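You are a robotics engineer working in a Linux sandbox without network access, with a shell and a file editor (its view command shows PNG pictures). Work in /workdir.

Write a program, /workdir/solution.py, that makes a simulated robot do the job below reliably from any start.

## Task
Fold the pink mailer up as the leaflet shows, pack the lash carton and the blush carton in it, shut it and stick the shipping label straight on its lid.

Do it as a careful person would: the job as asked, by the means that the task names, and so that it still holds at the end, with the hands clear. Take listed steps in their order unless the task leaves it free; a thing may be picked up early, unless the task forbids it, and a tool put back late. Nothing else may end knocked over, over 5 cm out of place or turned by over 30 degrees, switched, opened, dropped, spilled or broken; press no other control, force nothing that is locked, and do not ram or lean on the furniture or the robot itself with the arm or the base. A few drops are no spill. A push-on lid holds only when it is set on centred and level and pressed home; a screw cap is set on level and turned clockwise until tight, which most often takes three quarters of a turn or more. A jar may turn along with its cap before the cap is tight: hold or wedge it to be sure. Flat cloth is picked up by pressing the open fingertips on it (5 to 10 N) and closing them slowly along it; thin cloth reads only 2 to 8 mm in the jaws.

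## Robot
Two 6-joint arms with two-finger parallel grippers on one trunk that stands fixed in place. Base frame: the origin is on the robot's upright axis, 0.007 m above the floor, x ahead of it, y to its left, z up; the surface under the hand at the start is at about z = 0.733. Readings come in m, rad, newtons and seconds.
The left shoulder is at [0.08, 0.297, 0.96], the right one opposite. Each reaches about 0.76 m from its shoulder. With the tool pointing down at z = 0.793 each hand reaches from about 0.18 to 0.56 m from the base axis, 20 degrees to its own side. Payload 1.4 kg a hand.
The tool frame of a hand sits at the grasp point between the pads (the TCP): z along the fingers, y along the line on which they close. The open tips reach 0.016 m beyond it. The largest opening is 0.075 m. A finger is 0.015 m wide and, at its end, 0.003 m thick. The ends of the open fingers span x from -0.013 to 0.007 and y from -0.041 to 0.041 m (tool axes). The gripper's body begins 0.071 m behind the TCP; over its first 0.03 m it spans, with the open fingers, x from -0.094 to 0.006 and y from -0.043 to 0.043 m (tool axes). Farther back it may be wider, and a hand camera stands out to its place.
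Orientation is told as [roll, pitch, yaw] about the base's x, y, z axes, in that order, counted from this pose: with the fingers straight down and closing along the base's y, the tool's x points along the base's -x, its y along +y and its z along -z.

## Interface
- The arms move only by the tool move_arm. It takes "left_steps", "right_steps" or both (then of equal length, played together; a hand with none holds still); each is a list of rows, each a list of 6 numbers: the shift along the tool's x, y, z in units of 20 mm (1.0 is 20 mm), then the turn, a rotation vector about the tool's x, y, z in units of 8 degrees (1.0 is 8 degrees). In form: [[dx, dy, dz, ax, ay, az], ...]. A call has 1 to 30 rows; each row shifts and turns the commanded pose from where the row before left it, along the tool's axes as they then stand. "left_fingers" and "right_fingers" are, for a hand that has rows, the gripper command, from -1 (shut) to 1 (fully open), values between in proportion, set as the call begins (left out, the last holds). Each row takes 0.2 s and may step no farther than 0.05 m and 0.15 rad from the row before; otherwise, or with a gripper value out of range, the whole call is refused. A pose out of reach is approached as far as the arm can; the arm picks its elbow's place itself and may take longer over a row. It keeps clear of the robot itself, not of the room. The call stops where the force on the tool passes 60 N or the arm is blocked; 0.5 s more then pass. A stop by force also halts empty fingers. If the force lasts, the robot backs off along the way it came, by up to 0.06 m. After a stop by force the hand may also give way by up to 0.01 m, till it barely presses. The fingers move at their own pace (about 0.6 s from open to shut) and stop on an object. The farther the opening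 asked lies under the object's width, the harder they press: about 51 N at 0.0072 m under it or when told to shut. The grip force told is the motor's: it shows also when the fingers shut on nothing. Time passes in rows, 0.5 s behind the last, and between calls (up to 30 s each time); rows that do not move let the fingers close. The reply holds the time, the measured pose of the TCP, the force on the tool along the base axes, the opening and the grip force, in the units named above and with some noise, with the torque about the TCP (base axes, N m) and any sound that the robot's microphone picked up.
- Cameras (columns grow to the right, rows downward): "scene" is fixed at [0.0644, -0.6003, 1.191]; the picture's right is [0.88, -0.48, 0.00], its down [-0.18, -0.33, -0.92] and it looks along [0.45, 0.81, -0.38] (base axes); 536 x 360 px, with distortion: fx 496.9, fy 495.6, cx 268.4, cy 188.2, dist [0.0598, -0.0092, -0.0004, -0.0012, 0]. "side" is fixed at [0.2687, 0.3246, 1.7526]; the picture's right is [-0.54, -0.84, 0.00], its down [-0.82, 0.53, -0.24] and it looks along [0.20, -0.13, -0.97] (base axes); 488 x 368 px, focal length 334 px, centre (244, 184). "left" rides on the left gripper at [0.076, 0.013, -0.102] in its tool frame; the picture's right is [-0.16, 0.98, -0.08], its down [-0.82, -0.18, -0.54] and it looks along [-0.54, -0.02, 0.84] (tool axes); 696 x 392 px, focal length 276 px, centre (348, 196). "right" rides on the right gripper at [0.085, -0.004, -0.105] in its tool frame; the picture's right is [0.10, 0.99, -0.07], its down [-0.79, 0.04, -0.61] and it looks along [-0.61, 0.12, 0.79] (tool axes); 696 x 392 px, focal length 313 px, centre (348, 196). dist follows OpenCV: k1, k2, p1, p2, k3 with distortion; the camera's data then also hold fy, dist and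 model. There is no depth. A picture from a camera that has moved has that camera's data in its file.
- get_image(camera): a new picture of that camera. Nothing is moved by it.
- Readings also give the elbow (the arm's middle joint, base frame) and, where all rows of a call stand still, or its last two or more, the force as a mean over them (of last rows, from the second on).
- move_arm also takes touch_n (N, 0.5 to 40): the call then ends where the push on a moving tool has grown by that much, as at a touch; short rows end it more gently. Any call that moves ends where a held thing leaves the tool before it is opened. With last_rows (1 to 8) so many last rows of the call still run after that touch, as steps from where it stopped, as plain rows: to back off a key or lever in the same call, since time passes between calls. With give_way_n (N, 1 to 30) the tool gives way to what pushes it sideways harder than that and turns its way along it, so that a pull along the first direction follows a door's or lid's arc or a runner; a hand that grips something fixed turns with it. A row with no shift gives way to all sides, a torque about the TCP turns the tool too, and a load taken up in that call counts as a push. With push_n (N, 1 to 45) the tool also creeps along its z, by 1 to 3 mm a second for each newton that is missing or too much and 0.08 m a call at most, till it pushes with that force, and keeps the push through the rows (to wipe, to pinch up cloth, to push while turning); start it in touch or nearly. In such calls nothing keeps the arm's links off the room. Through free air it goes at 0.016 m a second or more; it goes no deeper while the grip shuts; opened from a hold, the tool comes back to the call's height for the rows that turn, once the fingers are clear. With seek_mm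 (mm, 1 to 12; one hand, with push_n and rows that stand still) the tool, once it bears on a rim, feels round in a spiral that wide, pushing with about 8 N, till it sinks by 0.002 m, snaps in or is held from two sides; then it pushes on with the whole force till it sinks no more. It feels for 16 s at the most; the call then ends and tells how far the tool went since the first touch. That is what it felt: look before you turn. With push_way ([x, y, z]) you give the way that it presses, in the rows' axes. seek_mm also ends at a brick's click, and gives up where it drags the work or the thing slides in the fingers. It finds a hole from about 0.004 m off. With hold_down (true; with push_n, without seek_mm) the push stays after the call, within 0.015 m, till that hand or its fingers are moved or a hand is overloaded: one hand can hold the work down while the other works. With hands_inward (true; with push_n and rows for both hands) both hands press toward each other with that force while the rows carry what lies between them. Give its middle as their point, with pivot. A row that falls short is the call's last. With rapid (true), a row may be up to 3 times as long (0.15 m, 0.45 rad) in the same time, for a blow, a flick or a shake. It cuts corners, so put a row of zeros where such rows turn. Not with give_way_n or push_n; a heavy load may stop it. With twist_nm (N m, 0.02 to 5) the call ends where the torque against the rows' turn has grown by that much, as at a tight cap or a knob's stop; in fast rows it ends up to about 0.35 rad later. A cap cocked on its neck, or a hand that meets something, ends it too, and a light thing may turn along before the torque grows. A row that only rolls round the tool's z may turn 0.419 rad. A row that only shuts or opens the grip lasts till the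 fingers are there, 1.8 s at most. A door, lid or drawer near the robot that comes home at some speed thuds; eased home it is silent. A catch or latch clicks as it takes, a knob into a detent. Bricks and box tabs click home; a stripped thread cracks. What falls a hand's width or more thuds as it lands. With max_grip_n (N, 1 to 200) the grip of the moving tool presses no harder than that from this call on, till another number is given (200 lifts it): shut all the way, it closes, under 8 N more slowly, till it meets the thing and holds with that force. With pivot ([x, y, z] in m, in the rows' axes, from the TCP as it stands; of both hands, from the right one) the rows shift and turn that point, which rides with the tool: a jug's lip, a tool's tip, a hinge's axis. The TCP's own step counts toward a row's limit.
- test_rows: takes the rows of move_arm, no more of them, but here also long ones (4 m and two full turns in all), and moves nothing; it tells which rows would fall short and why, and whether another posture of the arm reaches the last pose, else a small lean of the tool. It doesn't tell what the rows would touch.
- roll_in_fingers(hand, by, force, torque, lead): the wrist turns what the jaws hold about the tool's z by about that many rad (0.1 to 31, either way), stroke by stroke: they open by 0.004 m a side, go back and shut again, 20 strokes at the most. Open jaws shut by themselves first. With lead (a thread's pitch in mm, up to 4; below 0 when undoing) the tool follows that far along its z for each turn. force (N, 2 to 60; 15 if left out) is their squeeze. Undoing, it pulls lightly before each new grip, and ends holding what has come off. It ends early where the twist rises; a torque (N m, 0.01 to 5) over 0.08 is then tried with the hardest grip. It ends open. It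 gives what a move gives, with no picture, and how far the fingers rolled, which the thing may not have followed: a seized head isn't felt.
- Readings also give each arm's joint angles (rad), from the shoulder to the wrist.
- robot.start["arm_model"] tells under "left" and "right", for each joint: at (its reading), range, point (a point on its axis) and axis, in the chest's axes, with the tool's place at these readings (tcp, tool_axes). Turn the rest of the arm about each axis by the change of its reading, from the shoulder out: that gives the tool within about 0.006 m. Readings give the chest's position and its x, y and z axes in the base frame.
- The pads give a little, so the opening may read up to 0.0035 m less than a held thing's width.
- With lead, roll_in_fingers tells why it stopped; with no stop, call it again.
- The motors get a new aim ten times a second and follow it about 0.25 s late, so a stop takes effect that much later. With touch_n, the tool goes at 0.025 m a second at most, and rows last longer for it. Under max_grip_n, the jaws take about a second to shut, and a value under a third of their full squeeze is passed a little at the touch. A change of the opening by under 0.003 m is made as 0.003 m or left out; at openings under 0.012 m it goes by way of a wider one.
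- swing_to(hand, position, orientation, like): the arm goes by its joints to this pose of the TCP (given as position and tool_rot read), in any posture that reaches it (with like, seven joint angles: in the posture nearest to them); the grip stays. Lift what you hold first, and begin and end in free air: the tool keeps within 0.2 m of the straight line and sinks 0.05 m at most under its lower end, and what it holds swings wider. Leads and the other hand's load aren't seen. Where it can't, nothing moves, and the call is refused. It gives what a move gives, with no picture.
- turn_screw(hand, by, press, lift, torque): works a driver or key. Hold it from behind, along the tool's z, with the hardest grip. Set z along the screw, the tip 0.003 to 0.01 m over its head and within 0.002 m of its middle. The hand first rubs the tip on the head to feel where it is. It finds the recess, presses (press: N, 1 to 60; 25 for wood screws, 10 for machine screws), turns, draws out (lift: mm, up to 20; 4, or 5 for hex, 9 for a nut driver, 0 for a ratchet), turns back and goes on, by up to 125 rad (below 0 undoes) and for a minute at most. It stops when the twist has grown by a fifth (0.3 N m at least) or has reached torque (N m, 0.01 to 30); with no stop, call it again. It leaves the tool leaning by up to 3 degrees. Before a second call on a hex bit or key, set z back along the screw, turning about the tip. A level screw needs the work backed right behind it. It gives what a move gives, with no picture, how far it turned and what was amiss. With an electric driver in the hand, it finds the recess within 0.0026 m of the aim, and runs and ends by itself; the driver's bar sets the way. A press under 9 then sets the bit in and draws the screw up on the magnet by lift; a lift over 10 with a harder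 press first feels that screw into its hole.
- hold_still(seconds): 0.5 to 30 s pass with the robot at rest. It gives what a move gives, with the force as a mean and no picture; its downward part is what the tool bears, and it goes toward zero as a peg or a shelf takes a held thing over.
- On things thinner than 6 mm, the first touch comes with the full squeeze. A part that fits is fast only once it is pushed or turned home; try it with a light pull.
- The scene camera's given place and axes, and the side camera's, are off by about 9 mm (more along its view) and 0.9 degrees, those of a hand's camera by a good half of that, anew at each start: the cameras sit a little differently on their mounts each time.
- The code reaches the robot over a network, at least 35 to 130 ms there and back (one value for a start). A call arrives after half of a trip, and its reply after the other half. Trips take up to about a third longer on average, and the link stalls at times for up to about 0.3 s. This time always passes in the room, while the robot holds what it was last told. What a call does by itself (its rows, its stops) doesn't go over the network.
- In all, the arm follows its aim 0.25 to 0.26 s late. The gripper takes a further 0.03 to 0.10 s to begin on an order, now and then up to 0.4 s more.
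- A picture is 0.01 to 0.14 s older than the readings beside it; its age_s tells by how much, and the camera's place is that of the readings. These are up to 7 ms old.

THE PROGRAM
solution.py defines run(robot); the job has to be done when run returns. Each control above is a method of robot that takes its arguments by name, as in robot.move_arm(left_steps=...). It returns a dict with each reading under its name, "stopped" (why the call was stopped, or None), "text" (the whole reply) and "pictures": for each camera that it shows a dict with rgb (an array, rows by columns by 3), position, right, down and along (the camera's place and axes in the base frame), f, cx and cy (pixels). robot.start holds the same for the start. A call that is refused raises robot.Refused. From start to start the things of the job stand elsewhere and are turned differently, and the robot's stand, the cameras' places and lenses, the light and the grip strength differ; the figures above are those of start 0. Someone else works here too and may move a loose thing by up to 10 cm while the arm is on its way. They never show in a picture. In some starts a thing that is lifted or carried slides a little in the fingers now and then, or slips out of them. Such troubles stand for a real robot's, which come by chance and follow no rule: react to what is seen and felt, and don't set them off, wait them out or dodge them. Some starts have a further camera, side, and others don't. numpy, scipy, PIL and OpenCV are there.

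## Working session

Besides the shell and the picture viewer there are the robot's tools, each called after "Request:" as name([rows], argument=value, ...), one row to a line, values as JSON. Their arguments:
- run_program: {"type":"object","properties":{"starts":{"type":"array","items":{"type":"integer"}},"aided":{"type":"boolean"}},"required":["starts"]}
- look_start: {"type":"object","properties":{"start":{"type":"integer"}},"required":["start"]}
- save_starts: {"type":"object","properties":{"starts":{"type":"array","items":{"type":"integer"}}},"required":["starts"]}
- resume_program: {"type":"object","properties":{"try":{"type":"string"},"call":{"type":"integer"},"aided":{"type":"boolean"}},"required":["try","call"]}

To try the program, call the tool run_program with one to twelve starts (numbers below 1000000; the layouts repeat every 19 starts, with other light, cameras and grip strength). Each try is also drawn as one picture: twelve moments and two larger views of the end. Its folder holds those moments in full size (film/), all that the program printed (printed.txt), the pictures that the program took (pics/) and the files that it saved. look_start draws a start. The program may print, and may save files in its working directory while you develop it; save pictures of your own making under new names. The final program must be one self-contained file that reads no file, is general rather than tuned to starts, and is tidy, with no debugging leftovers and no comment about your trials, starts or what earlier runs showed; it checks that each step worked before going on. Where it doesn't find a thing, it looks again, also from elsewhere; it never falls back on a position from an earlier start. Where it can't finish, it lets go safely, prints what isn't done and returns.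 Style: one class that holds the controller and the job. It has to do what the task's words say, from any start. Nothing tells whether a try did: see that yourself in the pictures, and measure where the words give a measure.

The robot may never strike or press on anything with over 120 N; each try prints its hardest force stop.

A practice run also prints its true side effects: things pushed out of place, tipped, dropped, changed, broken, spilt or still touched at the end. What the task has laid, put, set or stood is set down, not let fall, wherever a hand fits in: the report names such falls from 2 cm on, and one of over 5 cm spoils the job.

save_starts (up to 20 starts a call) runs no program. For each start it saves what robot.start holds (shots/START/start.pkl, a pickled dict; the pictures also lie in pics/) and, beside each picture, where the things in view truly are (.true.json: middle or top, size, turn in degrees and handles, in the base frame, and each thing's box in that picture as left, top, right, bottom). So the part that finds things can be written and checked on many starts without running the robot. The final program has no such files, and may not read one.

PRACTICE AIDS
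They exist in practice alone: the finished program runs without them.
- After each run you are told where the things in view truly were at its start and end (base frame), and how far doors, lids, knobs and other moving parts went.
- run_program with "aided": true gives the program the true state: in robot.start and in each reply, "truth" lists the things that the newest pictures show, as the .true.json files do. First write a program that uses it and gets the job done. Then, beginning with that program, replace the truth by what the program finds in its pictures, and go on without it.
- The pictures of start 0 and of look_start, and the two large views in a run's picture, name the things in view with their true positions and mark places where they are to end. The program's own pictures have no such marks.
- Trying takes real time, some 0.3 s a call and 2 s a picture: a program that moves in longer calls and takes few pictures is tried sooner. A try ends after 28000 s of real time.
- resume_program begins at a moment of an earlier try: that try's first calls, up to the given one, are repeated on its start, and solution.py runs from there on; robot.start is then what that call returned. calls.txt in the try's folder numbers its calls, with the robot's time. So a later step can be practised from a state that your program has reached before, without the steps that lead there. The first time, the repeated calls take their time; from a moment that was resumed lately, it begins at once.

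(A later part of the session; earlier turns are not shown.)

```bash
cd /workdir && cat dev/devlib.py dev/e30.py; cat m.sh; cat src/c_track.py
```

```text
FAILS=5

# ======================= development only =======================
import pickle, time, os, sys, traceback
np.set_printoptions(precision=1,suppress=True,linewidth=220)
_f=None; _p=print
def dprint(*a,**k):
    global _f
    if not os.path.basename(os.getcwd())[:3].isdigit(): return _p(*a,**k)
    if _f is None: _f=open('out.txt','w')
    _p(*a,**k,file=_f,flush=True)
class Rec:
    def __init__(s,robot):
        s.rep=None; s.opt={}; s.r=robot; s.start=robot.start; s.Refused=robot.Refused; s.log=[('start',{},robot.start,None)]; s.job=None; s.n=0; s.T={}; s.upd(robot.start)
    def upd(s,r):
        s.fresh={t['name']:t for t in r.get('truth') or []}; s.T.update(s.fresh)
    def __getattr__(s,name):
        def f(**k):
            r=getattr(s.r,name)(**k); s.n+=1; s.upd(r); q=dict(r); q['n']=s.n
            if q.get('pictures') and not s.rep: q['pictures']={c:{**p,'rgb':cv2.imencode('.png',p['rgb'])[1]} for c,p in q['pictures'].items()}
            s.log.append((name,k,q,pickle.dumps({a:getattr(s.job,a,None) for a in('aim','goal','box','angles','trim','load','held','rolled','cartons','label','way_back','adrift')}) if s.job else None))
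            e=[l for l in r['text'].split('\n') if l and not l.startswith(('left_','right_','chest','time','taken','stops so')) and 'joints allow' not in l]
            if e and name!='test_rows': dprint('   !',s.n,r.get('time'),e)
            return r
        return f
    def save(s): pickle.dump(s.log,open('log.pkl','wb'))
TRUE_NAME={k:'pink mailer '+{'front':'front wall','back':'back wall','tuck':'tuck flap'}.get(k,k).replace('outer','outer wall').replace('inner','inner wall').replace('top','wall top').replace('wing','lid wing') for k in PANELS if k!='floor'}
def true_angles(T): return {k:T[n]['now'] for k,n in TRUE_NAME.items() if n in T}
BENT={}
def bent(j,h,g):
    a=np.linalg.norm(to_rotvec(g[:3,:3]))/DEG
    if a>2: BENT[h[0]]=max(BENT.get(h[0],0),round(a))
def snap(j,*a,**k):
    if j.robot.rep: j.robot.rep.snap(*a,**k)
def short(n): return ''.join(w[0] for w in n.split()[2:])
def true_box(T):
    m=T['pink mailer']; y=m['yaw']*DEG
    for n in('outer wall',):
        a,b=T.get('pink mailer right '+n),T.get('pink mailer left '+n)
        if a and b and 'pivot' in a: d=np.array(a['pivot'])-b['pivot']; y=np.arctan2(d[1],d[0])
    return level_pose(*(np.array(m['centre'])*1e3-[0,0,1.35]),y)
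def status(j,tag='',*hands):
    R=j.robot; s=f'[{R.n} {j.reading["time"]}] {tag}'
    for h in hands: s+=f' {h[0]}{(j.box[:3,:3].T@(j.tip(h)-j.goal[h][0])[:3,3]).round()+0} F{(j.box[:3,:3].T@np.array(j.reading[h+"_wrist_force"])).round()} w{j.opening(h):.1f}'
    if 'pink mailer' in R.fresh and j.box is not None:
        d=invert(j.box)@getattr(j,'gauge',BASE)@true_box(R.fresh); s+=f' box{d[:3,3].round()} {yaw_of(d)/DEG:.0f}'+(f' tilt{R.fresh["pink mailer"]["tilt"]}' if R.fresh["pink mailer"]["tilt"] else '')
    s+=' '+' '.join(f"{short(n)}={t['now']:.0f}" for n,t in sorted(R.fresh.items()) if 'now' in t and abs(t['now'])>2.5)
    if BENT: s+=f' BENT{BENT}'; BENT.clear()
    if R.rep: s+=' | '+' '.join(f'{k}:{f:.0f}'.replace(' ','_') for k,f in R.rep.touch.items() if f>.3); R.rep.touch={}
    dprint(s.replace('.  ',' ').replace('. ',' ').replace('.]',']').replace('  ',' '))
def keep(j,tag):
    d={k:v for k,v in j.__dict__.items() if k not in('robot',)}; d['reading']={k:v for k,v in d['reading'].items() if k!='pictures'}
    if j.robot.rep: return j.robot.opt.get('nokeep') or pickle.dump((j.robot.rep.state(),d),open(f'/workdir/st/{tag}.pkl','wb'))
    pickle.dump((j.robot.n,tag,d),open(f'state_{j.robot.n}_{tag}.pkl','wb')); dprint('== state',j.robot.n,tag)
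def make_job(robot):
    """fresh job, or the kept state that matches a resumed moment"""
    import glob
    R=Rec(robot)
    if robot.start.get('time',1)==0: j=MailerJob(R); R.job=j; return j,None
    st=robot.start; late=st['text'].startswith('taken')
    if late: st=robot.hold_still(seconds=.5)
    for f in sorted(glob.glob('/workdir/runs/*/state_*.pkl'),reverse=True):
        n,tag,d=pickle.load(open(f,'rb')); r=d['reading']
        if f.split('/')[-2].split('_')[1]==os.getcwd().split('_')[-1] and abs(r['time']-st['time'])<.25+3*late and all(np.abs(np.array(r[k])-st[k]).max()<.003 for k in('left_position','right_position')):
            j=MailerJob.__new__(MailerJob); j.__dict__.update(d); upgrade(j); j.robot=R; j.reading=st; R.job=j; R.n=n; dprint('resumed',f); return j,tag
    raise Exception('no state '+str({k:v for k,v in st.items() if k in ('time','left_position','right_position')}))
def rpy(r,p,y): return Rotation.from_euler('xyz',[r,p,y],degrees=True).as_matrix()@DOWN
def run(robot):
    j,tag=make_job(robot)
    try: experiment(j,tag)
    except Exception: dprint(' <'.join(f'{f.name}:{f.lineno}' for f in traceback.extract_tb(sys.exc_info()[2])[:0:-1]),repr(sys.exc_info()[1])[:150])
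    finally: j.robot.save()
def replay(run):
    """job (from the run's or its parent's kept state) and its views"""
    import glob
    L=pickle.load(open(run+'/log.pkl','rb')); fs=sorted(glob.glob(run+'/state_*.pkl'),key=lambda f:int(f.split('state_')[1].split('_')[0]))
    first=open(run+'/out.txt').readline()
    if first.startswith('resumed'): fs=[first.split()[1]]
    j=MailerJob.__new__(MailerJob); j.__dict__.update(pickle.load(open(fs[0],'rb'))[2]); V=[]; T={}
    for name,k,r,st in L:
        if 'left_position' in r: j.reading=r
        if st: j.__dict__.update(pickle.loads(st))
        fresh={t['name']:t for t in r.get('truth') or []}; T={**T,**fresh}
        if name=='get_image':
            c=k['camera']; v=dict(r['pictures'][c],name=c,n=r['n'],T=T,fresh=fresh,reading=j.reading,box=j.box,angles=getattr(j,'angles',None)); v['rgb']=cv2.imdecode(v['rgb'],1)
            if c in SIDE: v.update(joints=j.read_joints(c),eye=j.tool(c)@j.mount[c])
            else: v['eye']=j.fixed_eye[c]
            V.append(v)
    return j,V,L
def dirn(lean,az): return np.array([np.sin(lean*DEG)*np.cos(az*DEG),np.sin(lean*DEG)*np.sin(az*DEG),-np.cos(lean*DEG)])
def upgrade(j):
    j.__dict__.setdefault('adrift',set()); j.__dict__.setdefault('clicked',False); j.__dict__.setdefault('held',j.box)
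    if not hasattr(j,'load'): j.load={h:SLACK for h in SIDE}; j.goal={h:(g[0],SLACK) for h,g in j.goal.items()}
def contacts(j):
    import mujoco
    r=j.robot.rep; f=np.zeros(6); o=[]
    for i in range(r.d.ncon):
        mujoco.mj_contactForce(r.m,r.d,i,f); a,b=sorted(r.gn[x] for x in r.d.contact.geom[i])
        if f[0]>.2 and (a[1]!='.' or 1): o.append(f'{a}/{b}{carry(invert(j.box),r.d.contact.pos[i]*1e3).round()}{j.box[:3,:3].T@r.d.contact.frame[i].reshape(3,3).T@f[:3]}')
    dprint('      ',*o)
OPT={}
def O(k,v): return OPT.get(k,v)
def moments(j):
    r=j.robot.rep; d=r.d; m=r.m
    dprint({k:(round(d.qfrc_passive[m.jnt_dofadr[r.j[i]]],2),round(d.qpos[r.q[i]]/DEG),round(r.peak[i]/DEG)) for i,k in enumerate(r.names) if k in('back','lid','front','left wing')})
    for i,h in enumerate(SIDE): dprint(h,j.read_joints(h)/DEG,np.round(d.actuator_force[8*i:8*i+6]*10),j.trim[h]/DEG)
def gauge(j):
    if not hasattr(j,'gauge'): j.gauge=j.box@invert(true_box(j.robot.T))
    return j.gauge
def seen(j,doubt,names):
    R=j.robot; nm=lambda k:''.join(w[0] for w in k.split())
    if 'pink mailer' not in R.T: return dprint(f'[{R.n} {j.reading["time"]}] seen {100*doubt:.0f}% {j.box[:2,3].round()} {yaw_of(j.box)/DEG+90:.0f}',*[f'{nm(k)}={j.angles[k]:.0f}' for k in names])
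    A=true_angles(R.T); gauge(j); R.fresh=R.T
    status(j,f'seen {100*doubt:.0f}% '+' '.join(f'{nm(k)}{j.angles[k]-A.get(k,0):+.0f}' for k in names if abs(j.angles[k]-A.get(k,0))>3.5))
def troubled(j):
    dprint('TROUBLE',' <'.join(f'{f.name}:{f.lineno}' for f in traceback.extract_tb(sys.exc_info()[2])[:0:-1] if f.name not in('require','send','move')),str(sys.exc_info()[1])[:150])
    j.robot.fails=j.robot.__dict__.get('fails',0)+1
    if j.robot.fails>=O('fails',FAILS): raise Exception('too many')
def true_pose(j,n):
    t=j.robot.T[n]; return gauge(j)@level_pose(*np.array(t['centre'])*1e3,t['yaw']*DEG)
def cartons(j,rel=True):
    if 'pink mailer' not in j.robot.T: return
    for n in('lash carton','blush carton','shipping label'):
        F=(invert(gauge(j)@true_box(j.robot.T)) if rel else BASE)@true_pose(j,n); dprint('   ',n.split()[0],F[:3,3].round(),round(yaw_of(F)/DEG),j.robot.T[n]['tilt'],end='')
    dprint()
CORNER={1:(257,559,4),2:(385,634,-12),3:(213,540,9),6:(375,487,-11),8:(197,513,14),12:(463,549,-15),17:(404,635,-11),18:(397,494,-10)}
def fake(j):
    rng=np.random.default_rng(int(j.robot.opt.get('seed',0))); nz=O('noise',0)
    def fc(self,n):
        F=true_pose(self,n+' carton'); F[2,3]=self.table; self.look_from(left=self.pointing('left',F[:3,3],95)); self.cartons[n]=F,np.array(self.robot.T[n+' carton']['size'][:2])*1e3; return self.cartons[n]
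    def mc(self,view,n):
        F=true_pose(self,n+' carton'); F[2,3]=self.table+CARD; return F if self.in_tray(F) else None
    def fm(self,views,names,widely=False):
        self.look('scene'); self.box=gauge(self)@true_box(self.robot.T)@level_pose(*rng.normal(0,1.7*nz,2),0,rng.normal(0,1.3*nz)*DEG); self.box[2,3]=self.table; A=true_angles(self.robot.T)
        if max(abs(A[k]-self.angles[k]) for k in self.loose_creases() if k not in names or k=='tuck')>40: names=self.loose_creases()
        self.angles.update({k:A[k]+rng.normal(0,3*nz) for k in names})
        for h in SIDE:
            if h+' inner' in names: self.angles[h+' top']=self.angles[h+' inner']=(A[h+' top']+A[h+' inner'])/2
        return 0.
    M=MailerJob; M.find_carton=fc; M.carton_in_tray=mc; M.fit_mailer=fm; M.evidence=lambda s,v:v; M.find_label=lambda s:s.look_from(right=s.pointing('right',s.label[:3,3],80))
    j.colours={}
    if j.corner is None:
        j.label=true_pose(j,'shipping label'); j.middle=np.clip(j.box[1,3],-100,100); x,y,a=CORNER.get(int(j.robot.opt.get('n',9)),(200,680,0)); j.corner=level_pose(x,y,j.table,a*DEG)
        for n in CARTONS: F=true_pose(j,n+' carton'); F[2,3]=j.table; j.cartons[n]=F,np.array(j.robot.T[n+' carton']['size'][:2])*1e3
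        j.plan_places()
TAGS='cal placed walls rside lside packed wing1 tuck shut label'.split()
def experiment(j,tag):
    if j.robot.rep: fake(j); tag=tag or 'cal'
    todo=list(zip(TAGS,j.stages().items()))[:9 if j.robot.rep else 10]
    for t,(name,f) in todo[TAGS.index(tag)+1 if tag else 0:][:int(j.robot.opt.get('k',K))]:
        if not j.attempt(name,f): return dprint('FAILED',t)
        if 'pink mailer' in j.robot.T: gauge(j)
        keep(j,t)
    dprint('DONE',t)
LOWB=[]
#!/bin/bash
cd /workdir; ./build.sh dev/e30.py && python3 rep.py "$@" | sed 's/[LR].tip>floor:[12].//; s/box. *-*0 -*0 -*0. -*0//' | cut -c1-400

    # ---------------------------------------------------------------- following the mailer as it is folded

    def evidence(self, view):
        """Adds to a view where it shows pink card (1) or clearly none (-1), and its edges as doubled directions."""
        red, blue, light = self.hues(view)
        (table, card), arms = self.colours[view["name"]], np.zeros(view["rgb"].shape[:2], np.uint8)
        usual = (card - table) @ [2, -2.5, 0.5]
        pink = np.minimum(4 * (2 * red + 0.5 * blue) / usual - 2.4, view["rgb"][..., 0] / 12 - 3.5).clip(-1, 1)
        for hand in set(SIDE) - {view["name"]}:
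            balls = arm_balls(arm_frames(hand, self.read_joints(hand)))
            for pixel, depth, radius in zip(*project(view, balls[:, :3]), balls[:, 3]):
                if depth > 60:
                    cv2.circle(arms, np.int32(pixel).tolist(), int(view["f"] * radius / depth), 1, -1)
        dark = cv2.morphologyEx(np.uint8((light < -0.7) & (pink < 0)), cv2.MORPH_OPEN, np.ones((7, 7), np.uint8))
        other = (arms | dark).astype(bool) & (pink < 0)
        for name in CARTONS:
            other |= self.carton_pixels(view, name)[0]
        pixel = np.linalg.norm((view["eye"] - self.box)[:3, 3]) / view["f"]
        colour = log_colour(view["rgb"])
        slope = cv2.Sobel(colour, -1, 1, 0) + 1j * cv2.Sobel(colour, -1, 0, 1)
        lit = 1 - cv2.dilate(dark, np.ones((7, 7), np.uint8))
        edges = (slope**2).sum(2) / ((np.abs(slope)**2).sum(2) + 0.1) * lit
        edges = cv2.GaussianBlur(np.float32(np.dstack([edges.real, edges.imag])), (0, 0), 2 / pixel)
        pink = cv2.resize(np.float32(pink * ~other), None, fx=0.5, fy=0.5, interpolation=cv2.INTER_AREA)
        return dict(view, pink=pink, edges=edges, pixel=min(pixel, 1.3))

    def agreement(self, views, box, angles):
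        """The pink and the other area that the mailer would cover in the views, and the length of its edges seen."""
        frames = box @ np.array(list(folded(angles).values()))
        corners, points, ahead = (np.einsum("nij,nj->ni", frames[index, :3], places) for index, places in MODEL)
        sums = np.zeros(3)
        for view in views:
            cover = np.zeros_like(view["pink"])
            for polygon in np.int32(8 * project(view, corners)[0].clip(-9e3, 9e3) - 4).reshape(-1, 8, 2):
                cv2.fillConvexPoly(cover, polygon, 1, shift=4)
            covered = view["pink"][cover > 0] * (2 * view["pixel"])**2
            sums[:2] += covered.clip(0).sum(), -covered.clip(None, 0).sum()
            pixels, depth = project(view, points)
            shown = in_view(view, pixels, depth)
            eye = np.einsum("pji,pj->pi", frames[:, :3, :3], view["eye"][:3, 3] - frames[:, :3, 3])[:, None]
            rays = (points[shown] - view["eye"][:3, 3]) @ frames[:, :3, :3]
            share = (CARD / 2 - eye[..., 2]) / (rays[..., 2] + 1e-9)
            x, y = (np.abs(eye[..., i] + share * rays[..., i] - EXTENTS[:, i, None]) < EXTENTS[:, i + 2, None]
                    for i in (0, 1))
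            shown[shown] = ~(x & y & (share > 0) & (share < 0.99)).any(0)
            if shown.any():
                steps = (project(view, ahead[shown])[0] - pixels[shown]) @ [1, 1j]
                found = sample(view["edges"], pixels[shown][None])[0] @ [1, -1j]
                sums[2] -= (found * steps**2 / (np.abs(steps) + 1e-6)).real.sum() * view["pixel"]
        return sums

    def fit_mailer(self, views, names, widely=False):
        """Fits the mailer's pose and the named creases to the views; gives the share of it that they contradict."""
        start = self.box
        guess = np.r_[0, 0, 0, [self.angles[name] for name in names]]
        ranges = [range(-120, 121, 30)] * 2 + [range(-180, 181, 30)] + [
            range(*SWING.get(name.split()[-1], (0, 101)), 4) for name in names]

        def unpack(x):
            angles = {**self.angles, **dict(zip(names, x[3:]))}
            angles.update({side + " top": angles[side + " inner"] for side in SIDE})
            return start @ level_pose(x[0], x[1], 0, x[2] / 120), angles

        def cost(x):
            pink, other, length = self.agreement(views, *unpack(x))
            return (other - pink) / 16 - length + 0.5 * np.abs(x - guess)[3:].clip(0, 30).sum()

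        def scan(x, indices, stride=1):
            grid = list(product(*(ranges[index][::stride] for index in indices)))
            trials = np.tile(x, (len(grid) + 1, 1))
            trials[1:, indices] = grid
            return min(trials, key=cost)

        def polish(x, count, step):
            simplex = x[:count] + step * np.r_[np.zeros((1, count)), np.eye(count)]
            fit = minimize(lambda part: cost(np.r_[part, x[count:]]), x[:count], method="Nelder-Mead",
                           options=dict(initial_simplex=simplex, xatol=0.7, fatol=3, maxfev=30 * count))
            return np.r_[fit.x, x[count:]]

        x = polish(polish(scan(guess, [0, 1, 2]) if widely else guess, 3, 25), 3, -6)
        for pair in (("left outer", "left inner"), ("right outer", "right inner"), ("back", "lid"), ("lid", "tuck")):
            if set(pair) <= set(names):
                x = scan(x, [3 + names.index(name) for name in pair], 3)
        for step in (4, -4, 2):
            for index in range(3, len(x)):
                x = scan(x, [index])
            x = polish(x, len(x), step)
        self.box, angles = unpack(x)
        self.angles.update(angles)
        pink, other, _ = self.agreement(views, self.box, angles)
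        return (other + 500) / (pink + other + 1)

    def stand_by(self, hand):
        """A path point beside the mailer from which the hand's camera sees all of it."""
        side = SIDE[hand]
        x, y = np.clip(self.box[0, 3] - 10, 380, 440), np.clip(self.box[1, 3], -100, 200) + 200 * side
        return spot(BASE, (x, y, self.table + 150), aimed(slant(20, -65 * side), slant(90, 150 * side)))

    def locate(self, hands, expected=()):
        """Lets hands stand by and measures the mailer's pose and some creases, given with their expected angles.

        Where that doesn't explain the pictures, it searches widely and for all creases.
        """
        self.travel(0, {hand: self.stand_by(hand) for hand in hands})
        self.angles.update(expected)
        loose = self.loose_creases()
        names = [name for name in loose if name in expected or (name in ("back", "lid") and self.angles["back"] > 50)]
        views = [self.evidence(self.look(camera)) for camera in self.colours]
        doubt = self.fit_mailer(views, names); seen(self, doubt, names)
        if doubt > 0.08:
            doubt = self.fit_mailer(views, loose, widely=True); seen(self, doubt, loose)
        require(doubt < 0.15, "the mailer was lost from sight")

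    def loose_creases(self):
        """The creases that the rolled sides don't hold."""
        return [name for name in list(PANELS)[1:] if "top" not in name
                and ("wing" in name or name.split()[0] not in self.rolled)
                and not (self.rolled and name in ("front", "back"))]
```

```bash
cd /workdir && cat > t103.py <<'E'
import glob,pickle,numpy as np
from lib import *
S={}
for f in sorted(glob.glob('runs/1[123]*/state_*_cal.pkl')):
    s=int(f.split('start')[1].split('/')[0]); S[s%19]=f
for k in sorted(S):
    j=MailerJob.__new__(MailerJob); j.__dict__.update(pickle.load(open(S[k],'rb'))[2])
    y=j.places['lid'][1,3]
    o=f'{k:2d} lab{j.label[:2,3].round()} {yaw_of(j.label)/DEG:.0f} y{y:.0f}|'
    for x,a in((405,-88),(425,-88),(445,-88),(460,-88),(445,-72),(445,-57),(460,-57)):
        m,lid,dip,rake=j.label_grasp(level_pose(x,y,j.table,a*DEG))
        o+=f' {m:.0f}/{m+(dip+abs(rake))/6:.0f}/{dip}/{rake}'.ljust(14)
    print(o)
E
python3 t103.py
```

```text
 0 lab[ 467. -226.] -63 y90| -14/-7/30/-13 4/12/35/-13   6/12/35/0     6/12/35/0     6/12/35/0     6/12/35/0     6/12/35/0    
 1 lab[ 461. -422.] -94 y30| 3/12/30/-26   4/12/35/-13   6/12/35/0     6/12/35/0     6/12/35/0     4/12/35/-13   6/11/35/0    
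 2 lab[ 439. -268.] -135 y30| -7/5/45/-26   6/12/25/-13   8/12/25/0     8/12/25/0     8/12/25/0     6/12/25/-13   6/12/25/-13  
 3 lab[ 478. -343.] -98 y30| 4/12/25/-26   5/12/25/-13   7/12/30/0     7/12/30/0     7/12/30/0     5/12/25/-13   5/12/25/-13  
 4 lab[ 522. -208.] -122 y80| 0/12/30/39    6/12/25/-13   8/12/25/0     8/12/25/0     8/12/25/0     8/12/25/0     8/12/25/0    
 5 lab[ 469. -294.] -65 y30| 1/12/40/-26   3/12/40/-13   3/12/40/-13   3/12/40/-13   3/12/40/-13   3/12/40/-13   3/12/40/-13  
 6 lab[ 302. -456.] -106 y30| -15/-3/50/-26 -15/-3/50/-26 -15/-3/50/-26 -15/-3/50/-26 -3/11/45/-39  -3/11/45/-39  -3/11/45/-39 
 7 lab[ 467. -265.] -64 y50| -3/7/35/-26   3/12/40/-13   4/10/35/0     4/10/35/0     4/10/35/0     4/10/35/0     4/10/35/0    
 8 lab[ 570. -411.] -56 y30| -6/3/25/-26   -6/3/25/-26   -6/3/25/-26   -6/3/25/-26   -6/3/25/-26   -6/3/25/-26   -6/3/25/-26  
 9 lab[ 554. -213.] -124 y30| -9/2/25/39    6/12/25/-13   8/12/25/0     8/12/25/0     8/12/25/0     6/12/25/-13   6/12/25/-13  
10 lab[ 507. -244.] -77 y50| -2/7/25/-26   6/12/25/-13   7/12/30/0     7/12/30/0     7/12/30/0     7/12/30/0     7/12/30/0    
11 lab[ 494. -274.] -62 y30| 2/12/35/-26   5/12/30/-13   6/11/25/0     6/11/25/0     6/11/25/0     5/12/30/-13   5/10/25/0    
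12 lab[ 522. -464.] -136 y30| 4/12/25/-26   6/12/25/-13   8/12/25/0     8/12/25/0     8/12/25/0     6/12/25/-13   6/12/25/-13  
13 lab[ 560. -179.] -73 y100| 0/11/25/39    6/12/25/-13   8/12/25/0     8/12/25/0     8/12/25/0     8/12/25/0     8/12/25/0    
14 lab[ 531. -222.] -46 y70| -12/-5/25/-13 0/7/25/-13    0/7/25/-13    0/7/25/-13    3/12/30/-26   3/12/30/-26   3/12/30/-26  
15 lab[ 507. -206.] -73 y90| -8/0/25/26    6/12/25/-13   7/12/30/0     7/12/30/0     7/12/30/0     7/12/30/0     7/12/30/0    
16 lab[ 587. -235.] -74 y30| 4/12/25/-26   6/12/25/-13   8/12/25/0     8/12/25/0     8/12/25/0     6/12/25/-13   6/12/25/-13  
17 lab[ 570. -301.] -111 y30| 4/12/25/-26   6/12/25/-13   8/12/25/0     8/12/25/0     8/12/25/0     6/12/25/-13   6/12/25/-13  
18 lab[ 473. -532.] -90 y30| 3/12/30/-26   5/12/30/-13   5/12/30/-13   5/12/30/-13   5/12/30/-13   5/12/30/-13   5/12/30/-13  
```

```bash
cd /workdir && python3 - <<'E'
from ed import sub
sub('g_label','''    def turn_mailer(self, target):
        """Turns the shut mailer left to a pose, with fingers behind its left end and in front of its right end."""
        def beside(*steps):
            return {hand: [self.near(hand, (-70, sign * (62 + gap), z), slant(15, 0), (-1, 0, 0)) for gap, z in steps]
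                    for hand, sign in SIDE.items()}

''','''    def push_mailer(self, target):
        """Pushes the shut mailer to a pose, with a finger in front of or behind each of its ends."""
        def beside(*steps):
            return {hand: [self.near(hand, (-70, np.copysign(62 + gap, -shift), z), slant(27, 0), (-1, 0, 0))
                           for gap, z in steps] for hand, shift in shifts.items()}

        shifts = {hand: carry(invert(self.box) @ target, (-70 * side, 0, 0))[1] for hand, side in SIDE.items()}
''')
sub('g_label','''        self.find_label()
        turned = level_pose(*self.box[:3, 3], -57 * DEG)
        if self.label_grasp(turned)[0] > self.label_grasp(self.box)[0] + 8:
            self.turn_mailer(turned)
            self.find_label()
''','''        self.find_label()
        places = [level_pose(455, *self.box[1:3, 3], yaw * DEG) for yaw in (-88, -60)]
        best = max(places, key=lambda place: self.label_grasp(place)[0] - 2 * abs(yaw_of(invert(self.box) @ place)))
        for gain in (3, 6):
            if self.label_grasp(best)[0] > self.label_grasp(self.box)[0] + gain:
                self.push_mailer(best)
                self.find_label()
''')
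E
grep -n "def near" -A14 src/e_fold.py; grep -n "def find_label" -A32 src/c_see.py; ./b.sh 99; cat > t104.py <<'E'
import glob,pickle,numpy as np
from lib import *
j=MailerJob.__new__(MailerJob); j.__dict__.update(pickle.load(open(glob.glob('runs/136_start1007/state_*_cal.pkl')[0],'rb'))[2])
for x,y,a in((390,30,-88),(390,100,-88),(455,30,-88),(455,110,-88),(455,30,-60),(455,110,-60),(400,60,-100),(400,60,-70)):
    j.box=level_pose(x,y,j.table,a*DEG); o=[]
    for h in SIDE:
        for s in(-1,1):
            o.append(round(j.ease(h,*[j.near(h,(-70,s*(62+g),z),slant(27,0),(-1,0,0)) for g,z in((18,140),(18,45),(0,45))])))
    B=[arm_balls(arm_frames(h,arm_joints(h,j.near(h,(-70,-62,45),slant(27,0),(-1,0,0))[0]@pose(-TIP))[0])) for h in SIDE]
    print(x,y,a,o,round(ball_gap(*B)))
E
python3 t104.py
```

```text
3:    def near(self, hand, place, along, camera=(0, -1, 0), push=(0, 0, 0), pad=(0, 0, 0), on=BASE, at=None):
4-        """A path point in the mailer's frame, given for the left hand and mirrored for the right.
5-
6-        pad leads from place to the middle of the jaws; on is a panel's frame that carries it all along.
7-        """
8-        mirror = np.diag([SIDE[hand], 1, 1])
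9-        flip = mirror @ on[:3, :3]
10-        rot = aimed(flip @ along, flip @ camera)
11-        shift = rot[:, 1] * np.sign(rot[:, 1] @ flip @ pad) * np.linalg.norm(pad)
12-        at = None if at is None else mirror @ at
13-        return spot(self.box, mirror @ carry(on, place) + shift, rot, mirror @ push, at)
14-
15-    def panel(self, name, **angles):
16-        """A panel's frame in the mailer's, with some creases at other angles; wing stands for the left wing."""
17-        return folded({**self.angles, **angles, "left wing": angles.get("wing", 0)})[name]
194:    def find_label(self):
195-        """Looks at the label from close above, searching for it if it isn't where it was last seen."""
196-        for place in (None, None, *ROUNDS):
197-            if place:
198-                label = self.spot_label(*self.look_from(right=self.hover("right", *place, self.middle)))
199-                if label is None:
200-                    continue
201-                self.label = label
202-            label = self.spot_label(*self.look_from(right=self.pointing("right", self.label[:3, 3], 80)))
203-            if label is not None:
204-                before, self.label = self.label, label
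205-                if np.linalg.norm((label - before)[:2, 3]) < 30:
206-                    return
207-        raise RuntimeError("the label was not found on its feeder")
390 30 -88 [25, 25, 25, 24] 42
390 100 -88 [25, 25, 25, 16] 42
455 30 -88 [25, 18, 24, -10] 42
455 110 -88 [25, 25, 25, -42] 42
455 30 -60 [25, 25, 24, -84] 42
455 110 -60 [25, 25, 23, -119] 42
400 60 -100 [25, 25, 25, 24] 42
400 60 -70 [25, 25, 25, -23] 42
```

```bash
cd /workdir && python3 - <<'E'
from ed import sub
sub('g_label','''        """Pushes the shut mailer to a pose, with a finger in front of or behind each of its ends."""
        def beside(*steps):
            return {hand: [self.near(hand, (-70, np.copysign(62 + gap, -shift), z), slant(27, 0), (-1, 0, 0))
                           for gap, z in steps] for hand, shift in shifts.items()}

        shifts = {hand: carry(invert(self.box) @ target, (-70 * side, 0, 0))[1] for hand, side in SIDE.items()}
''','''        """Pushes the shut mailer to a pose: its right end from the front, its left end from the front or the back."""
        def beside(*steps):
            return {hand: [self.near(hand, (-70, np.copysign(62 + gap, -way), z), slant(27, 0), (-1, 0, 0))
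                           for gap, z in steps] for hand, way in ways.items()}

        ways = {"left": carry(invert(self.box) @ target, (-70, 0, 0))[1], "right": 1}
''')
E
sed -n 1,100p src/e_fold.py
```

```text
    # ---------------------------------------------------------------- path points on the mailer

    def near(self, hand, place, along, camera=(0, -1, 0), push=(0, 0, 0), pad=(0, 0, 0), on=BASE, at=None):
        """A path point in the mailer's frame, given for the left hand and mirrored for the right.

        pad leads from place to the middle of the jaws; on is a panel's frame that carries it all along.
        """
        mirror = np.diag([SIDE[hand], 1, 1])
        flip = mirror @ on[:3, :3]
        rot = aimed(flip @ along, flip @ camera)
        shift = rot[:, 1] * np.sign(rot[:, 1] @ flip @ pad) * np.linalg.norm(pad)
        at = None if at is None else mirror @ at
        return spot(self.box, mirror @ carry(on, place) + shift, rot, mirror @ push, at)

    def panel(self, name, **angles):
        """A panel's frame in the mailer's, with some creases at other angles; wing stands for the left wing."""
        return folded({**self.angles, **angles, "left wing": angles.get("wing", 0)})[name]

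    def place_of(self, hand):
        """Where a hand's fingertips are in the mailer's frame, mirrored for the right hand."""
        return carry(invert(self.box), self.tip(hand)[:3, 3]) * [SIDE[hand], 1, 1]

    def lag(self, hand):
        """How far a hand's fingertips are from their goal, along the base's axes."""
        return (self.tip(hand) - self.goal[hand][0])[:3, 3]

    def shifted(self, hand, by=(0, 0, 0)):
        """The path point, without a push, that lies by so much (mailer's axes, mirrored) from the hand's goal."""
        return pose(self.box[:3, :3] @ (np.array([SIDE[hand], 1, 1]) * by)) @ self.goal[hand][0], SLACK

    def rise(self, hand, height=110):
        """Path points that take the load off a hand and raise it clear of the walls."""
        return [self.shifted(hand), self.shifted(hand, (0, -10, max(0, height - self.place_of(hand)[2])))]

    def aside(self, hand):
        """A path point beside the tray from which the hand can go in clear of the open lid."""
        return self.near(hand, (-180, -50, 120), slant(40, 0), (-1, -0.4, 0))

    def let_go(self, hand, back, width=30):
        """Takes the load off a hand, opens it to width and draws it back."""
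        if self.load[hand].any():
            self.go(hand, [self.shifted(hand)])
        self.go(hand, [self.shifted(hand)] * 2 + [self.shifted(hand, back)], width)

    def grip(self, hand, force=200):
        """Shuts the jaws where they are; gives the width of what they hold."""
        for _ in range(3):
            self.go(hand, [self.goal[hand]] * (2 if force > 50 else 4), 0, squeeze=force)
            if self.reading[hand + "_finger_force"] > 1.2:
                break
        return self.opening(hand)

    def grip_card(self, hand, name):
        """Shuts the jaws and makes sure that they hold card."""
        require(1 < self.grip(hand) < 12, f"the {hand} hand missed the {name}")

    # ---------------------------------------------------------------- the front and back walls

    def on_floor(self, y, z, press=0):
        """A path point for the right hand over the middle line of the mailer's floor."""
        return self.near("right", (0, y, z), slant(32, 2), slant(90, -192), (0, 0, -press))

    def hold_floor(self, y):
        """Presses the mailer's floor on the table with the right hand's shut fingers."""
        self.go("right", [self.on_floor(y, z) for z in (60, 10, 4)] + [self.on_floor(y, 4, 25)], 0, speed=200); status(self, "hold", "right")

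    def round_ear(self, y, pitch, radius, angle, lean, inward=0, lift=0, pad=0, z=0):
        """A path point for the left hand on an arc about the crease of a left ear whose wall lies flat."""
        c, s = np.cos(angle * DEG), np.sin(angle * DEG)
        return self.near("left", (-95 - radius * c, y, z + radius * s), slant(lean, 0) + [0, pitch, 0],
                         push=(inward * c + lift * s, 0, lift * c - inward * s), pad=(pad, 0, 0))

    def prise_ear(self, y, push):
        """Runs the shut fingers along the table against a flat ear's edge and bends it up, so that it stays ajar."""
        arc = partial(self.round_ear, y, 0)
        self.go("left", [arc(EAR + 8, 0, 3, z=z) for z in (60, 8)], 0, speed=200)
        path = [arc(EAR + off, 0, 3, inward, lift)
                for off, inward, lift in ((8, 0, -4), (8, 0, -4), (4, 3, -4), (0, push + 0.5, -4), (0, push, -1))]
        path += [arc(EAR, angle, 3 - 0.4 * angle, push, 1.6 * min(1, angle / 13))
                 for angle in 46 * np.array([0, 0.1, 0.25, 0.5, 0.75, 1])]
        self.go("left", path, speed=100); status(self, "V", "left")
        self.go("left", [arc(EAR + 2, 40, -10), arc(EAR + 20, 30, 5)], 0)

    def pinch_ear(self, y, pitch):
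        """Gets a finger under an ear that is ajar and pinches it; tells whether it is in the jaws."""
        arc = partial(self.round_ear, y, pitch, pad=15)
        self.go("left", [arc(EAR + 20, 16, 35), arc(EAR + 12, 0, 48, z=10)], 30); status(self, "before", "left")
        self.go("left", [arc(EAR - 10, 0, 48, 1, z=9)], speed=60); status(self, "in", "left")
        self.go("left", [arc(EAR - 14, 28, 48, 2, 1), arc(EAR - 26, 42, 48, 1, 1)], speed=80); status(self, "under", "left")
        self.go("left", [arc(EAR - 26, 42, 48, pad=0)], 0, speed=40, squeeze=200); status(self, "grip", "left")
        return self.opening("left") > 1

    def take_ear(self, wall, pitch):
        """Pinches a wall's left ear; gives a function for path points that swing the wall."""
        way = PANELS[wall][1][1]
        for push in (5.8, 7, 8, 7):
            self.prise_ear(82 * way, push)
            if self.pinch_ear(90 * way, pitch):
                break
            self.let_go("left", (-40, 0, 50))
```

```bash
cd /workdir && for s in 1007 1018 1024 1026 1020 1013 1008 1012 1025 1022 1014 1009; do echo -n "$s: "; grep -c "slid to" runs/136_start$s/out.txt | tr '\n' ' '; grep -c "slid on" runs/136_start$s/out.txt| tr '\n' ' '; grep -E "on lid \(" runs/136_start$s/out.txt | cut -c1-60; grep -E "TROUBLE|  ! " runs/136_start$s/out.txt | grep -v "click\|stops so far" | cut -c1-220 | head -4; done; cat t90.py | head -30
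```

```text
1007: 1 2    ! 539 809.4 ["right hand out of reach, approached as far as the arm can: row 5 (row 5: the arm would meet the robot's body; short by 0.005 m and 0.0 rad)"]
TROUBLE check_call:629 <lay_label:2018 <stick_label:2157 a place was out of reach
   ! 545 816.9 ["right hand out of reach, approached as far as the arm can: row 1 (row 1: the arm would meet the robot's body; short by 0.02 m and 0.0 rad)"]
TROUBLE find_label:1012 <take_label:1982 <stick_label:2156 the label was not found on its feeder
1018: 1 2 on lid (array([ 0.1, -1.3]), np.float64(-0.2242541186151616)
   ! 353 507.4 ['stopped in row 2 (left hand): the held thing left the tool; the commanded pose is now the measured one']
1024: 2 2 on lid (array([7.4, 0.4]), np.float64(-1.047367032149359))
1026: 1 2 on lid (array([ 3.5, -0.4]), np.float64(0.05178753513449729)
1020: 1 1 on lid (array([-1.1, -1.2]), np.float64(-1.9332482220917726)
   ! 108 120.0 ['stopped in row 2 (left hand): the held thing left the tool; the commanded pose is now the measured one']
1013: 7 5 on lid (array([ 2.9, -3.8]), np.float64(0.34803149023538527)
1008: 4 4 on lid (array([ 0.9, -2.9]), np.float64(-2.7165234445697664)
   ! 233 339.2 ['stopped in row 4 (right hand): the held thing left the tool; the commanded pose is now the measured one']
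   ! 387 547.3 ['stopped in row 15 (left hand): the held thing left the tool; the commanded pose is now the measured one']
1012: 4 7 on lid (array([ 3.7, -1.4]), np.float64(0.6231471712644353))
   ! 399 558.7 ['stopped in row 3 (left hand): the held thing left the tool; the commanded pose is now the measured one']
   ! 400 560.2 ['stopped in row 2 (left hand): the held thing left the tool; the commanded pose is now the measured one']
   ! 406 570.0 ['stopped in row 12 (left hand): the held thing left the tool; the commanded pose is now the measured one']
1025: 1 2 on lid (array([ 4.2, -0.7]), np.float64(-1.0830302697562317)
1022: 1 0 on lid (array([5.1, 0.2]), np.float64(-1.6820572597092496))
1014: 2 3 on lid (array([ 5.8, -0.8]), np.float64(-2.098822714536031))
1009: 3 1 on lid (array([-0.7, -2.3]), np.float64(-0.8113566122427497)
   ! 147 189.2 ['stopped in row 2 (left hand): the arm was blocked; the commanded pose is now the measured one']
TROUBLE check_call:629 <bend:1486 <crease_back_wall:1492 <raise_walls:2063 stopped in row 2 (left hand): the arm was blocked; the commanded pose is now the measured one
   ! 252 362.9 ['stopped in row 11 (right hand): the held thing left the tool; the commanded pose is now the measured one']
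   ! 257 372.1 ['stopped in row 14 (right hand): the held thing left the tool; the commanded pose is now the measured one']
import pickle,glob,sys,re,numpy as np
for d in sorted(glob.glob('runs/133*')+glob.glob('runs/125*')):
    try: L=pickle.load(open(d+'/log.pkl','rb'))
    except Exception: continue
    T={}
    for _,_,r,_ in L[:40]: T.update({t['name']:t for t in r.get('truth') or []})
    a,b=(np.array(T[n+' carton']['size'][:2])*1e3 for n in('lash','blush'))
    t=open(d+'/out.txt').read(); t=t[t.find(' lside'):t.find(' packed')]
    P=re.findall(r'lash \[ *(-?\d+)\. +(-?\d+)\. +(-?\d+)\.\] \S+ (\d+) +blush \[ *(-?\d+)\. +(-?\d+)\. +(-?\d+)\.\] \S+ (\d+)',t)
    M=re.findall(r'(?m)^(lash|blush) \[ *(\S+) .*\[ *([\d.]+) +([\d.]+) *\]',t)
    if len(P)<2: continue
    P=np.array(P,int); ml=[m for m in M if m[0]=='lash']; mb=[m for m in M if m[0]=='blush']
    print(d[5:],'true',a.round(),b.round(),'meas',ml[-1][2],mb[-1][2],'lash x',P[-2,0],'seen',ml[-2][1],'->',P[-1,0],'blush',P[-1,4],'gap',round(P[-1,0]-a[0]/2-P[-1,4]-b[0]/2,1),'ends',round(P[-1,4]-b[0]/2),round(P[-1,0]+a[0]/2),'tilt',P[-1,3],P[-1,7])
```

```bash
cd /workdir && for s in 1013 1012 1008; do echo "-- $s"; awk '/== state [0-9]+ cal/{f=1} /== state [0-9]+ placed/{f=0} f' runs/136_start$s/out.txt | grep -E "slid|seen" | sed -E 's/ F\[[^]]*\]//g; s/ w[0-9.]+//g' | cut -c1-120; done; sed -i "s/glob.glob('runs\/133\*')+glob.glob('runs\/125\*')/glob.glob('runs\/'+sys.argv[1]+'*')/" t90.py; python3 t90.py 136
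```

```text
-- 1013
[83 88.7] seen 2% box[-3 -0 0] -0 
[86 97.4] slid to 163 l[-7 -2 -2] r[ 1 -3 3] box[-8 -4 0] -0 
[92 100.4] seen 2% box[-4 -0 0] -0 
[95 111.6] slid to 93 l[ 0 3 -2] r[10 -1 2] box[2 7 0] 6 
[101 114.6] seen 1% box[ 1 -2 0] 17 
[104 122.8] slid to 85 l[-33 9 -1] r[-11 -21 3] box[-25 5 0] 12 
[105 123.6] slid on l[-5 -2 -1] r[-12 -21 3] box[-24 2 0] 11 
[106 124.4] slid on l[ 26 -12 1] r[-13 -15 2] box[-24 6 0] 10 
[112 127.9] seen 2% box[ 1 -2 0] 19 
[116 136.6] slid to 83 l[-24 11 -1] r[-12 4 2] box[-20 12 0] 6 
[117 137.6] slid on l[ 27 -14 4] r[-12 5 2] box[-15 6 0] 3 
[123 140.8] seen 2% box[ 0 -3 0] 26 
[126 150.3] slid to 23 l[-11 1 -2] r[ 9 26 3] box[ 8 12 0] 4 
[127 151.1] slid on l[-10 2 -2] r[-2 3 2] box[0 8 0] 1 
[133 154.2] seen 2% box[ 2 -2 0] -0 
[136 160.8] slid to 10 l[ -6 -10 -1] r[10 9 2] box[ 7 -12 0] 9 
[137 161.6] slid on l[-4 -8 -1] r[6 3 2] box[ 5 -11 0] 6 
[143 164.4] seen 1% box[ 2 -1 0] -0 
-- 1012
[155 165.5] seen 2% box[ 2 -1 0] -0 
[158 174.8] slid to 265 l[-8 -2 1] r[17 11 0] box[ 0 10 0] -8 
[159 175.6] slid on l[4 9 2] r[14 9 0] box[10 13 0] -5 
[160 176.5] slid on l[ 5 11 3] r[-12 -5 -1] box[7 6 0] -2 
[166 179.8] seen 1% box[-1 -0 0] -30 
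[170 190.8] slid to -30 l[-5 18 0] r[ 19 -10 0] box[-3 3 0] -5 
[171 191.7] slid on l[ 7 -6 0] r[-32 17 1] box[-5 8 0] 6 
[177 195.2] seen 1% box[-0 -1 0] 0 
[182 204.2] slid to 10 l[ 8 5 -1] r[ 14 -31 2] box[-26 -13 0] -12 
[183 205.0] slid on l[ 4 -4 -1] r[ 15 -32 0] box[-26 -21 0] -10 
[184 205.8] slid on l[ 2 -8 -1] r[-7 16 2] box[8 5 0] 5 
[190 209.2] seen 2% box[-3 1 0] 0 
-- 1008
[90 101.9] seen 3% box[-0 -0 0] -0 
[93 111.1] slid to 148 l[-8 4 -1] r[-11 -22 3] box[ 4 -13 0] 8 
[94 111.9] slid on l[-8 4 -1] r[ 8 18 4] box[-10 7 0] -3 
[100 115.2] seen 1% box[-2 -1 0] 0 
[103 125.4] slid to 78 l[-61 22 0] r[ 8 -22 3] box[-15 13 0] 17 
[104 126.3] slid on l[ 31 -28 14] r[-4 0 3] box[-11 7 0] 5 
[110 129.7] seen 2% box[-0 -0 0] 27 
[113 139.3] slid to 22 l[-10 1 -1] r[14 33 2] box[13 14 0] 6 
[114 140.2] slid on l[-10 1 -1] r[2 7 1] box[4 9 0] 3 
[120 143.4] seen 1% box[ 2 -2 0] 0 
[123 150.4] slid to 10 l[ 1 0 -1] r[-8 25 4] box[11 13 0] 5 
[124 151.2] slid on l[ 1 1 -1] r[-2 9 3] box[6 4 0] 1 
[130 154.4] seen 1% box[ 3 -1 0] 0 
136_start1007 true [92. 44.] [56. 56.] meas 91.2 56.8 lash x 28 seen 29.5 -> 28 blush -48 gap 2.0 ends -76 74 tilt 0 0
136_start1008 true [93. 44.] [55. 55.] meas 92. 55.1 lash x 29 seen 29.5 -> 28 blush -49 gap 3.0 ends -76 74 tilt 0 0
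136_start1009 true [89. 42.] [56. 56.] meas 86.2 57.4 lash x 28 seen 29. -> 28 blush -46 gap 1.5 ends -74 72 tilt 0 0
136_start1012 true [102.  48.] [50. 50.] meas 99.8 50.9 lash x 30 seen 28. -> 30 blush -51 gap 5.0 ends -76 81 tilt 0 0
136_start1013 true [101.  48.] [51. 51.] meas 96.8 49.5 lash x 24 seen 22.6 -> 34 blush -43 gap 1.0 ends -68 84 tilt 0 0
136_start1014 true [103.  49.] [48. 48.] meas 101.1 49.5 lash x 25 seen 25. -> 26 blush -50 gap 0.5 ends -74 78 tilt 0 0
136_start1018 true [100.  47.] [53. 53.] meas 95.4 53.3 lash x 32 seen 32. -> 31 blush -48 gap 2.5 ends -74 81 tilt 0 0
136_start1020 true [100.  47.] [52. 52.] meas 100.2 53.8 lash x 28 seen 29.5 -> 28 blush -50 gap 2.0 ends -76 78 tilt 0 0
136_start1022 true [89. 42.] [53. 53.] meas 89.5 54.4 lash x 24 seen 25.5 -> 26 blush -46 gap 1.0 ends -72 70 tilt 0 0
136_start1024 true [95. 45.] [48. 48.] meas 93.4 47.8 lash x 20 seen 20.5 -> 25 blush -47 gap 0.5 ends -71 72 tilt 0 0
136_start1025 true [91. 43.] [49. 49.] meas 89.8 50.5 lash x 27 seen 27.5 -> 28 blush -44 gap 2.0 ends -68 74 tilt 0 0
136_start1026 true [92. 44.] [56. 56.] meas 90.9 57.6 lash x 29 seen 29.5 -> 29 blush -48 gap 3.0 ends -76 75 tilt 0 0
```

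```bash
cd /workdir && python3 - <<'E'
from ed import sub
sub('g_label','''        """Lays the held label on the lid, pins it with the left hand while the right lets go, and dabs it down."""
        point, top = partial(self.laying, lid, rake), partial(self.on_top, "left")
        pin = partial(top, 0, 15 * np.sign(lid[0, 1]))
''','''        """Lays the held label on the lid and pins it with the left hand while the right lets go."""
        point, pin = partial(self.laying, lid, rake), partial(self.on_top, "left", 0, 15 * np.sign(lid[0, 1]))
''')
sub('g_label','''        dabs = [top(x, y, up, press) for x, y in ((0, -10), (-14, -30), (20, -30), (20, 30), (-14, 30))
                for up, press in ((12, 0), (0, 0), (0, 6), (0, 6), (0, 0), (12, 0))]
        self.go("left", [pin(0), pin(12)] + dabs, speed=100); status(self, "dabbed", "left")
''','''        self.go("left", [pin(0), pin(12)], speed=100)

    def dab_label(self):
        """Presses the label down in its middle and toward its corners."""
        dabs = product(((0, -10), (-14, -30), (20, -30), (20, 30), (-14, 30)),
                       ((12, 0), (0, 0), (0, 6), (0, 6), (0, 0), (12, 0)))
        self.go("left", [self.on_top("left", *place, *step) for place, step in dabs], 0, speed=100); status(self, "dabbed", "left")
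''')
sub('h_job','''            require(self.label_on_lid(), "the label does not lie straight on the lid")
''','''        self.dab_label()
        require(self.label_on_lid(), "the label does not lie straight on the lid")
''')
E
./b.sh 99; ./build.sh; awk 'length>120' solution.py | head; wc solution.py; grep -nE "status|dprint|snap\(|cartons\(self|seen\(|bent\(|troubled" solution.py | head; cp -r src src_v13; cp solution.py final_137.py
```

```text
  2217  15377 122103 solution.py
```

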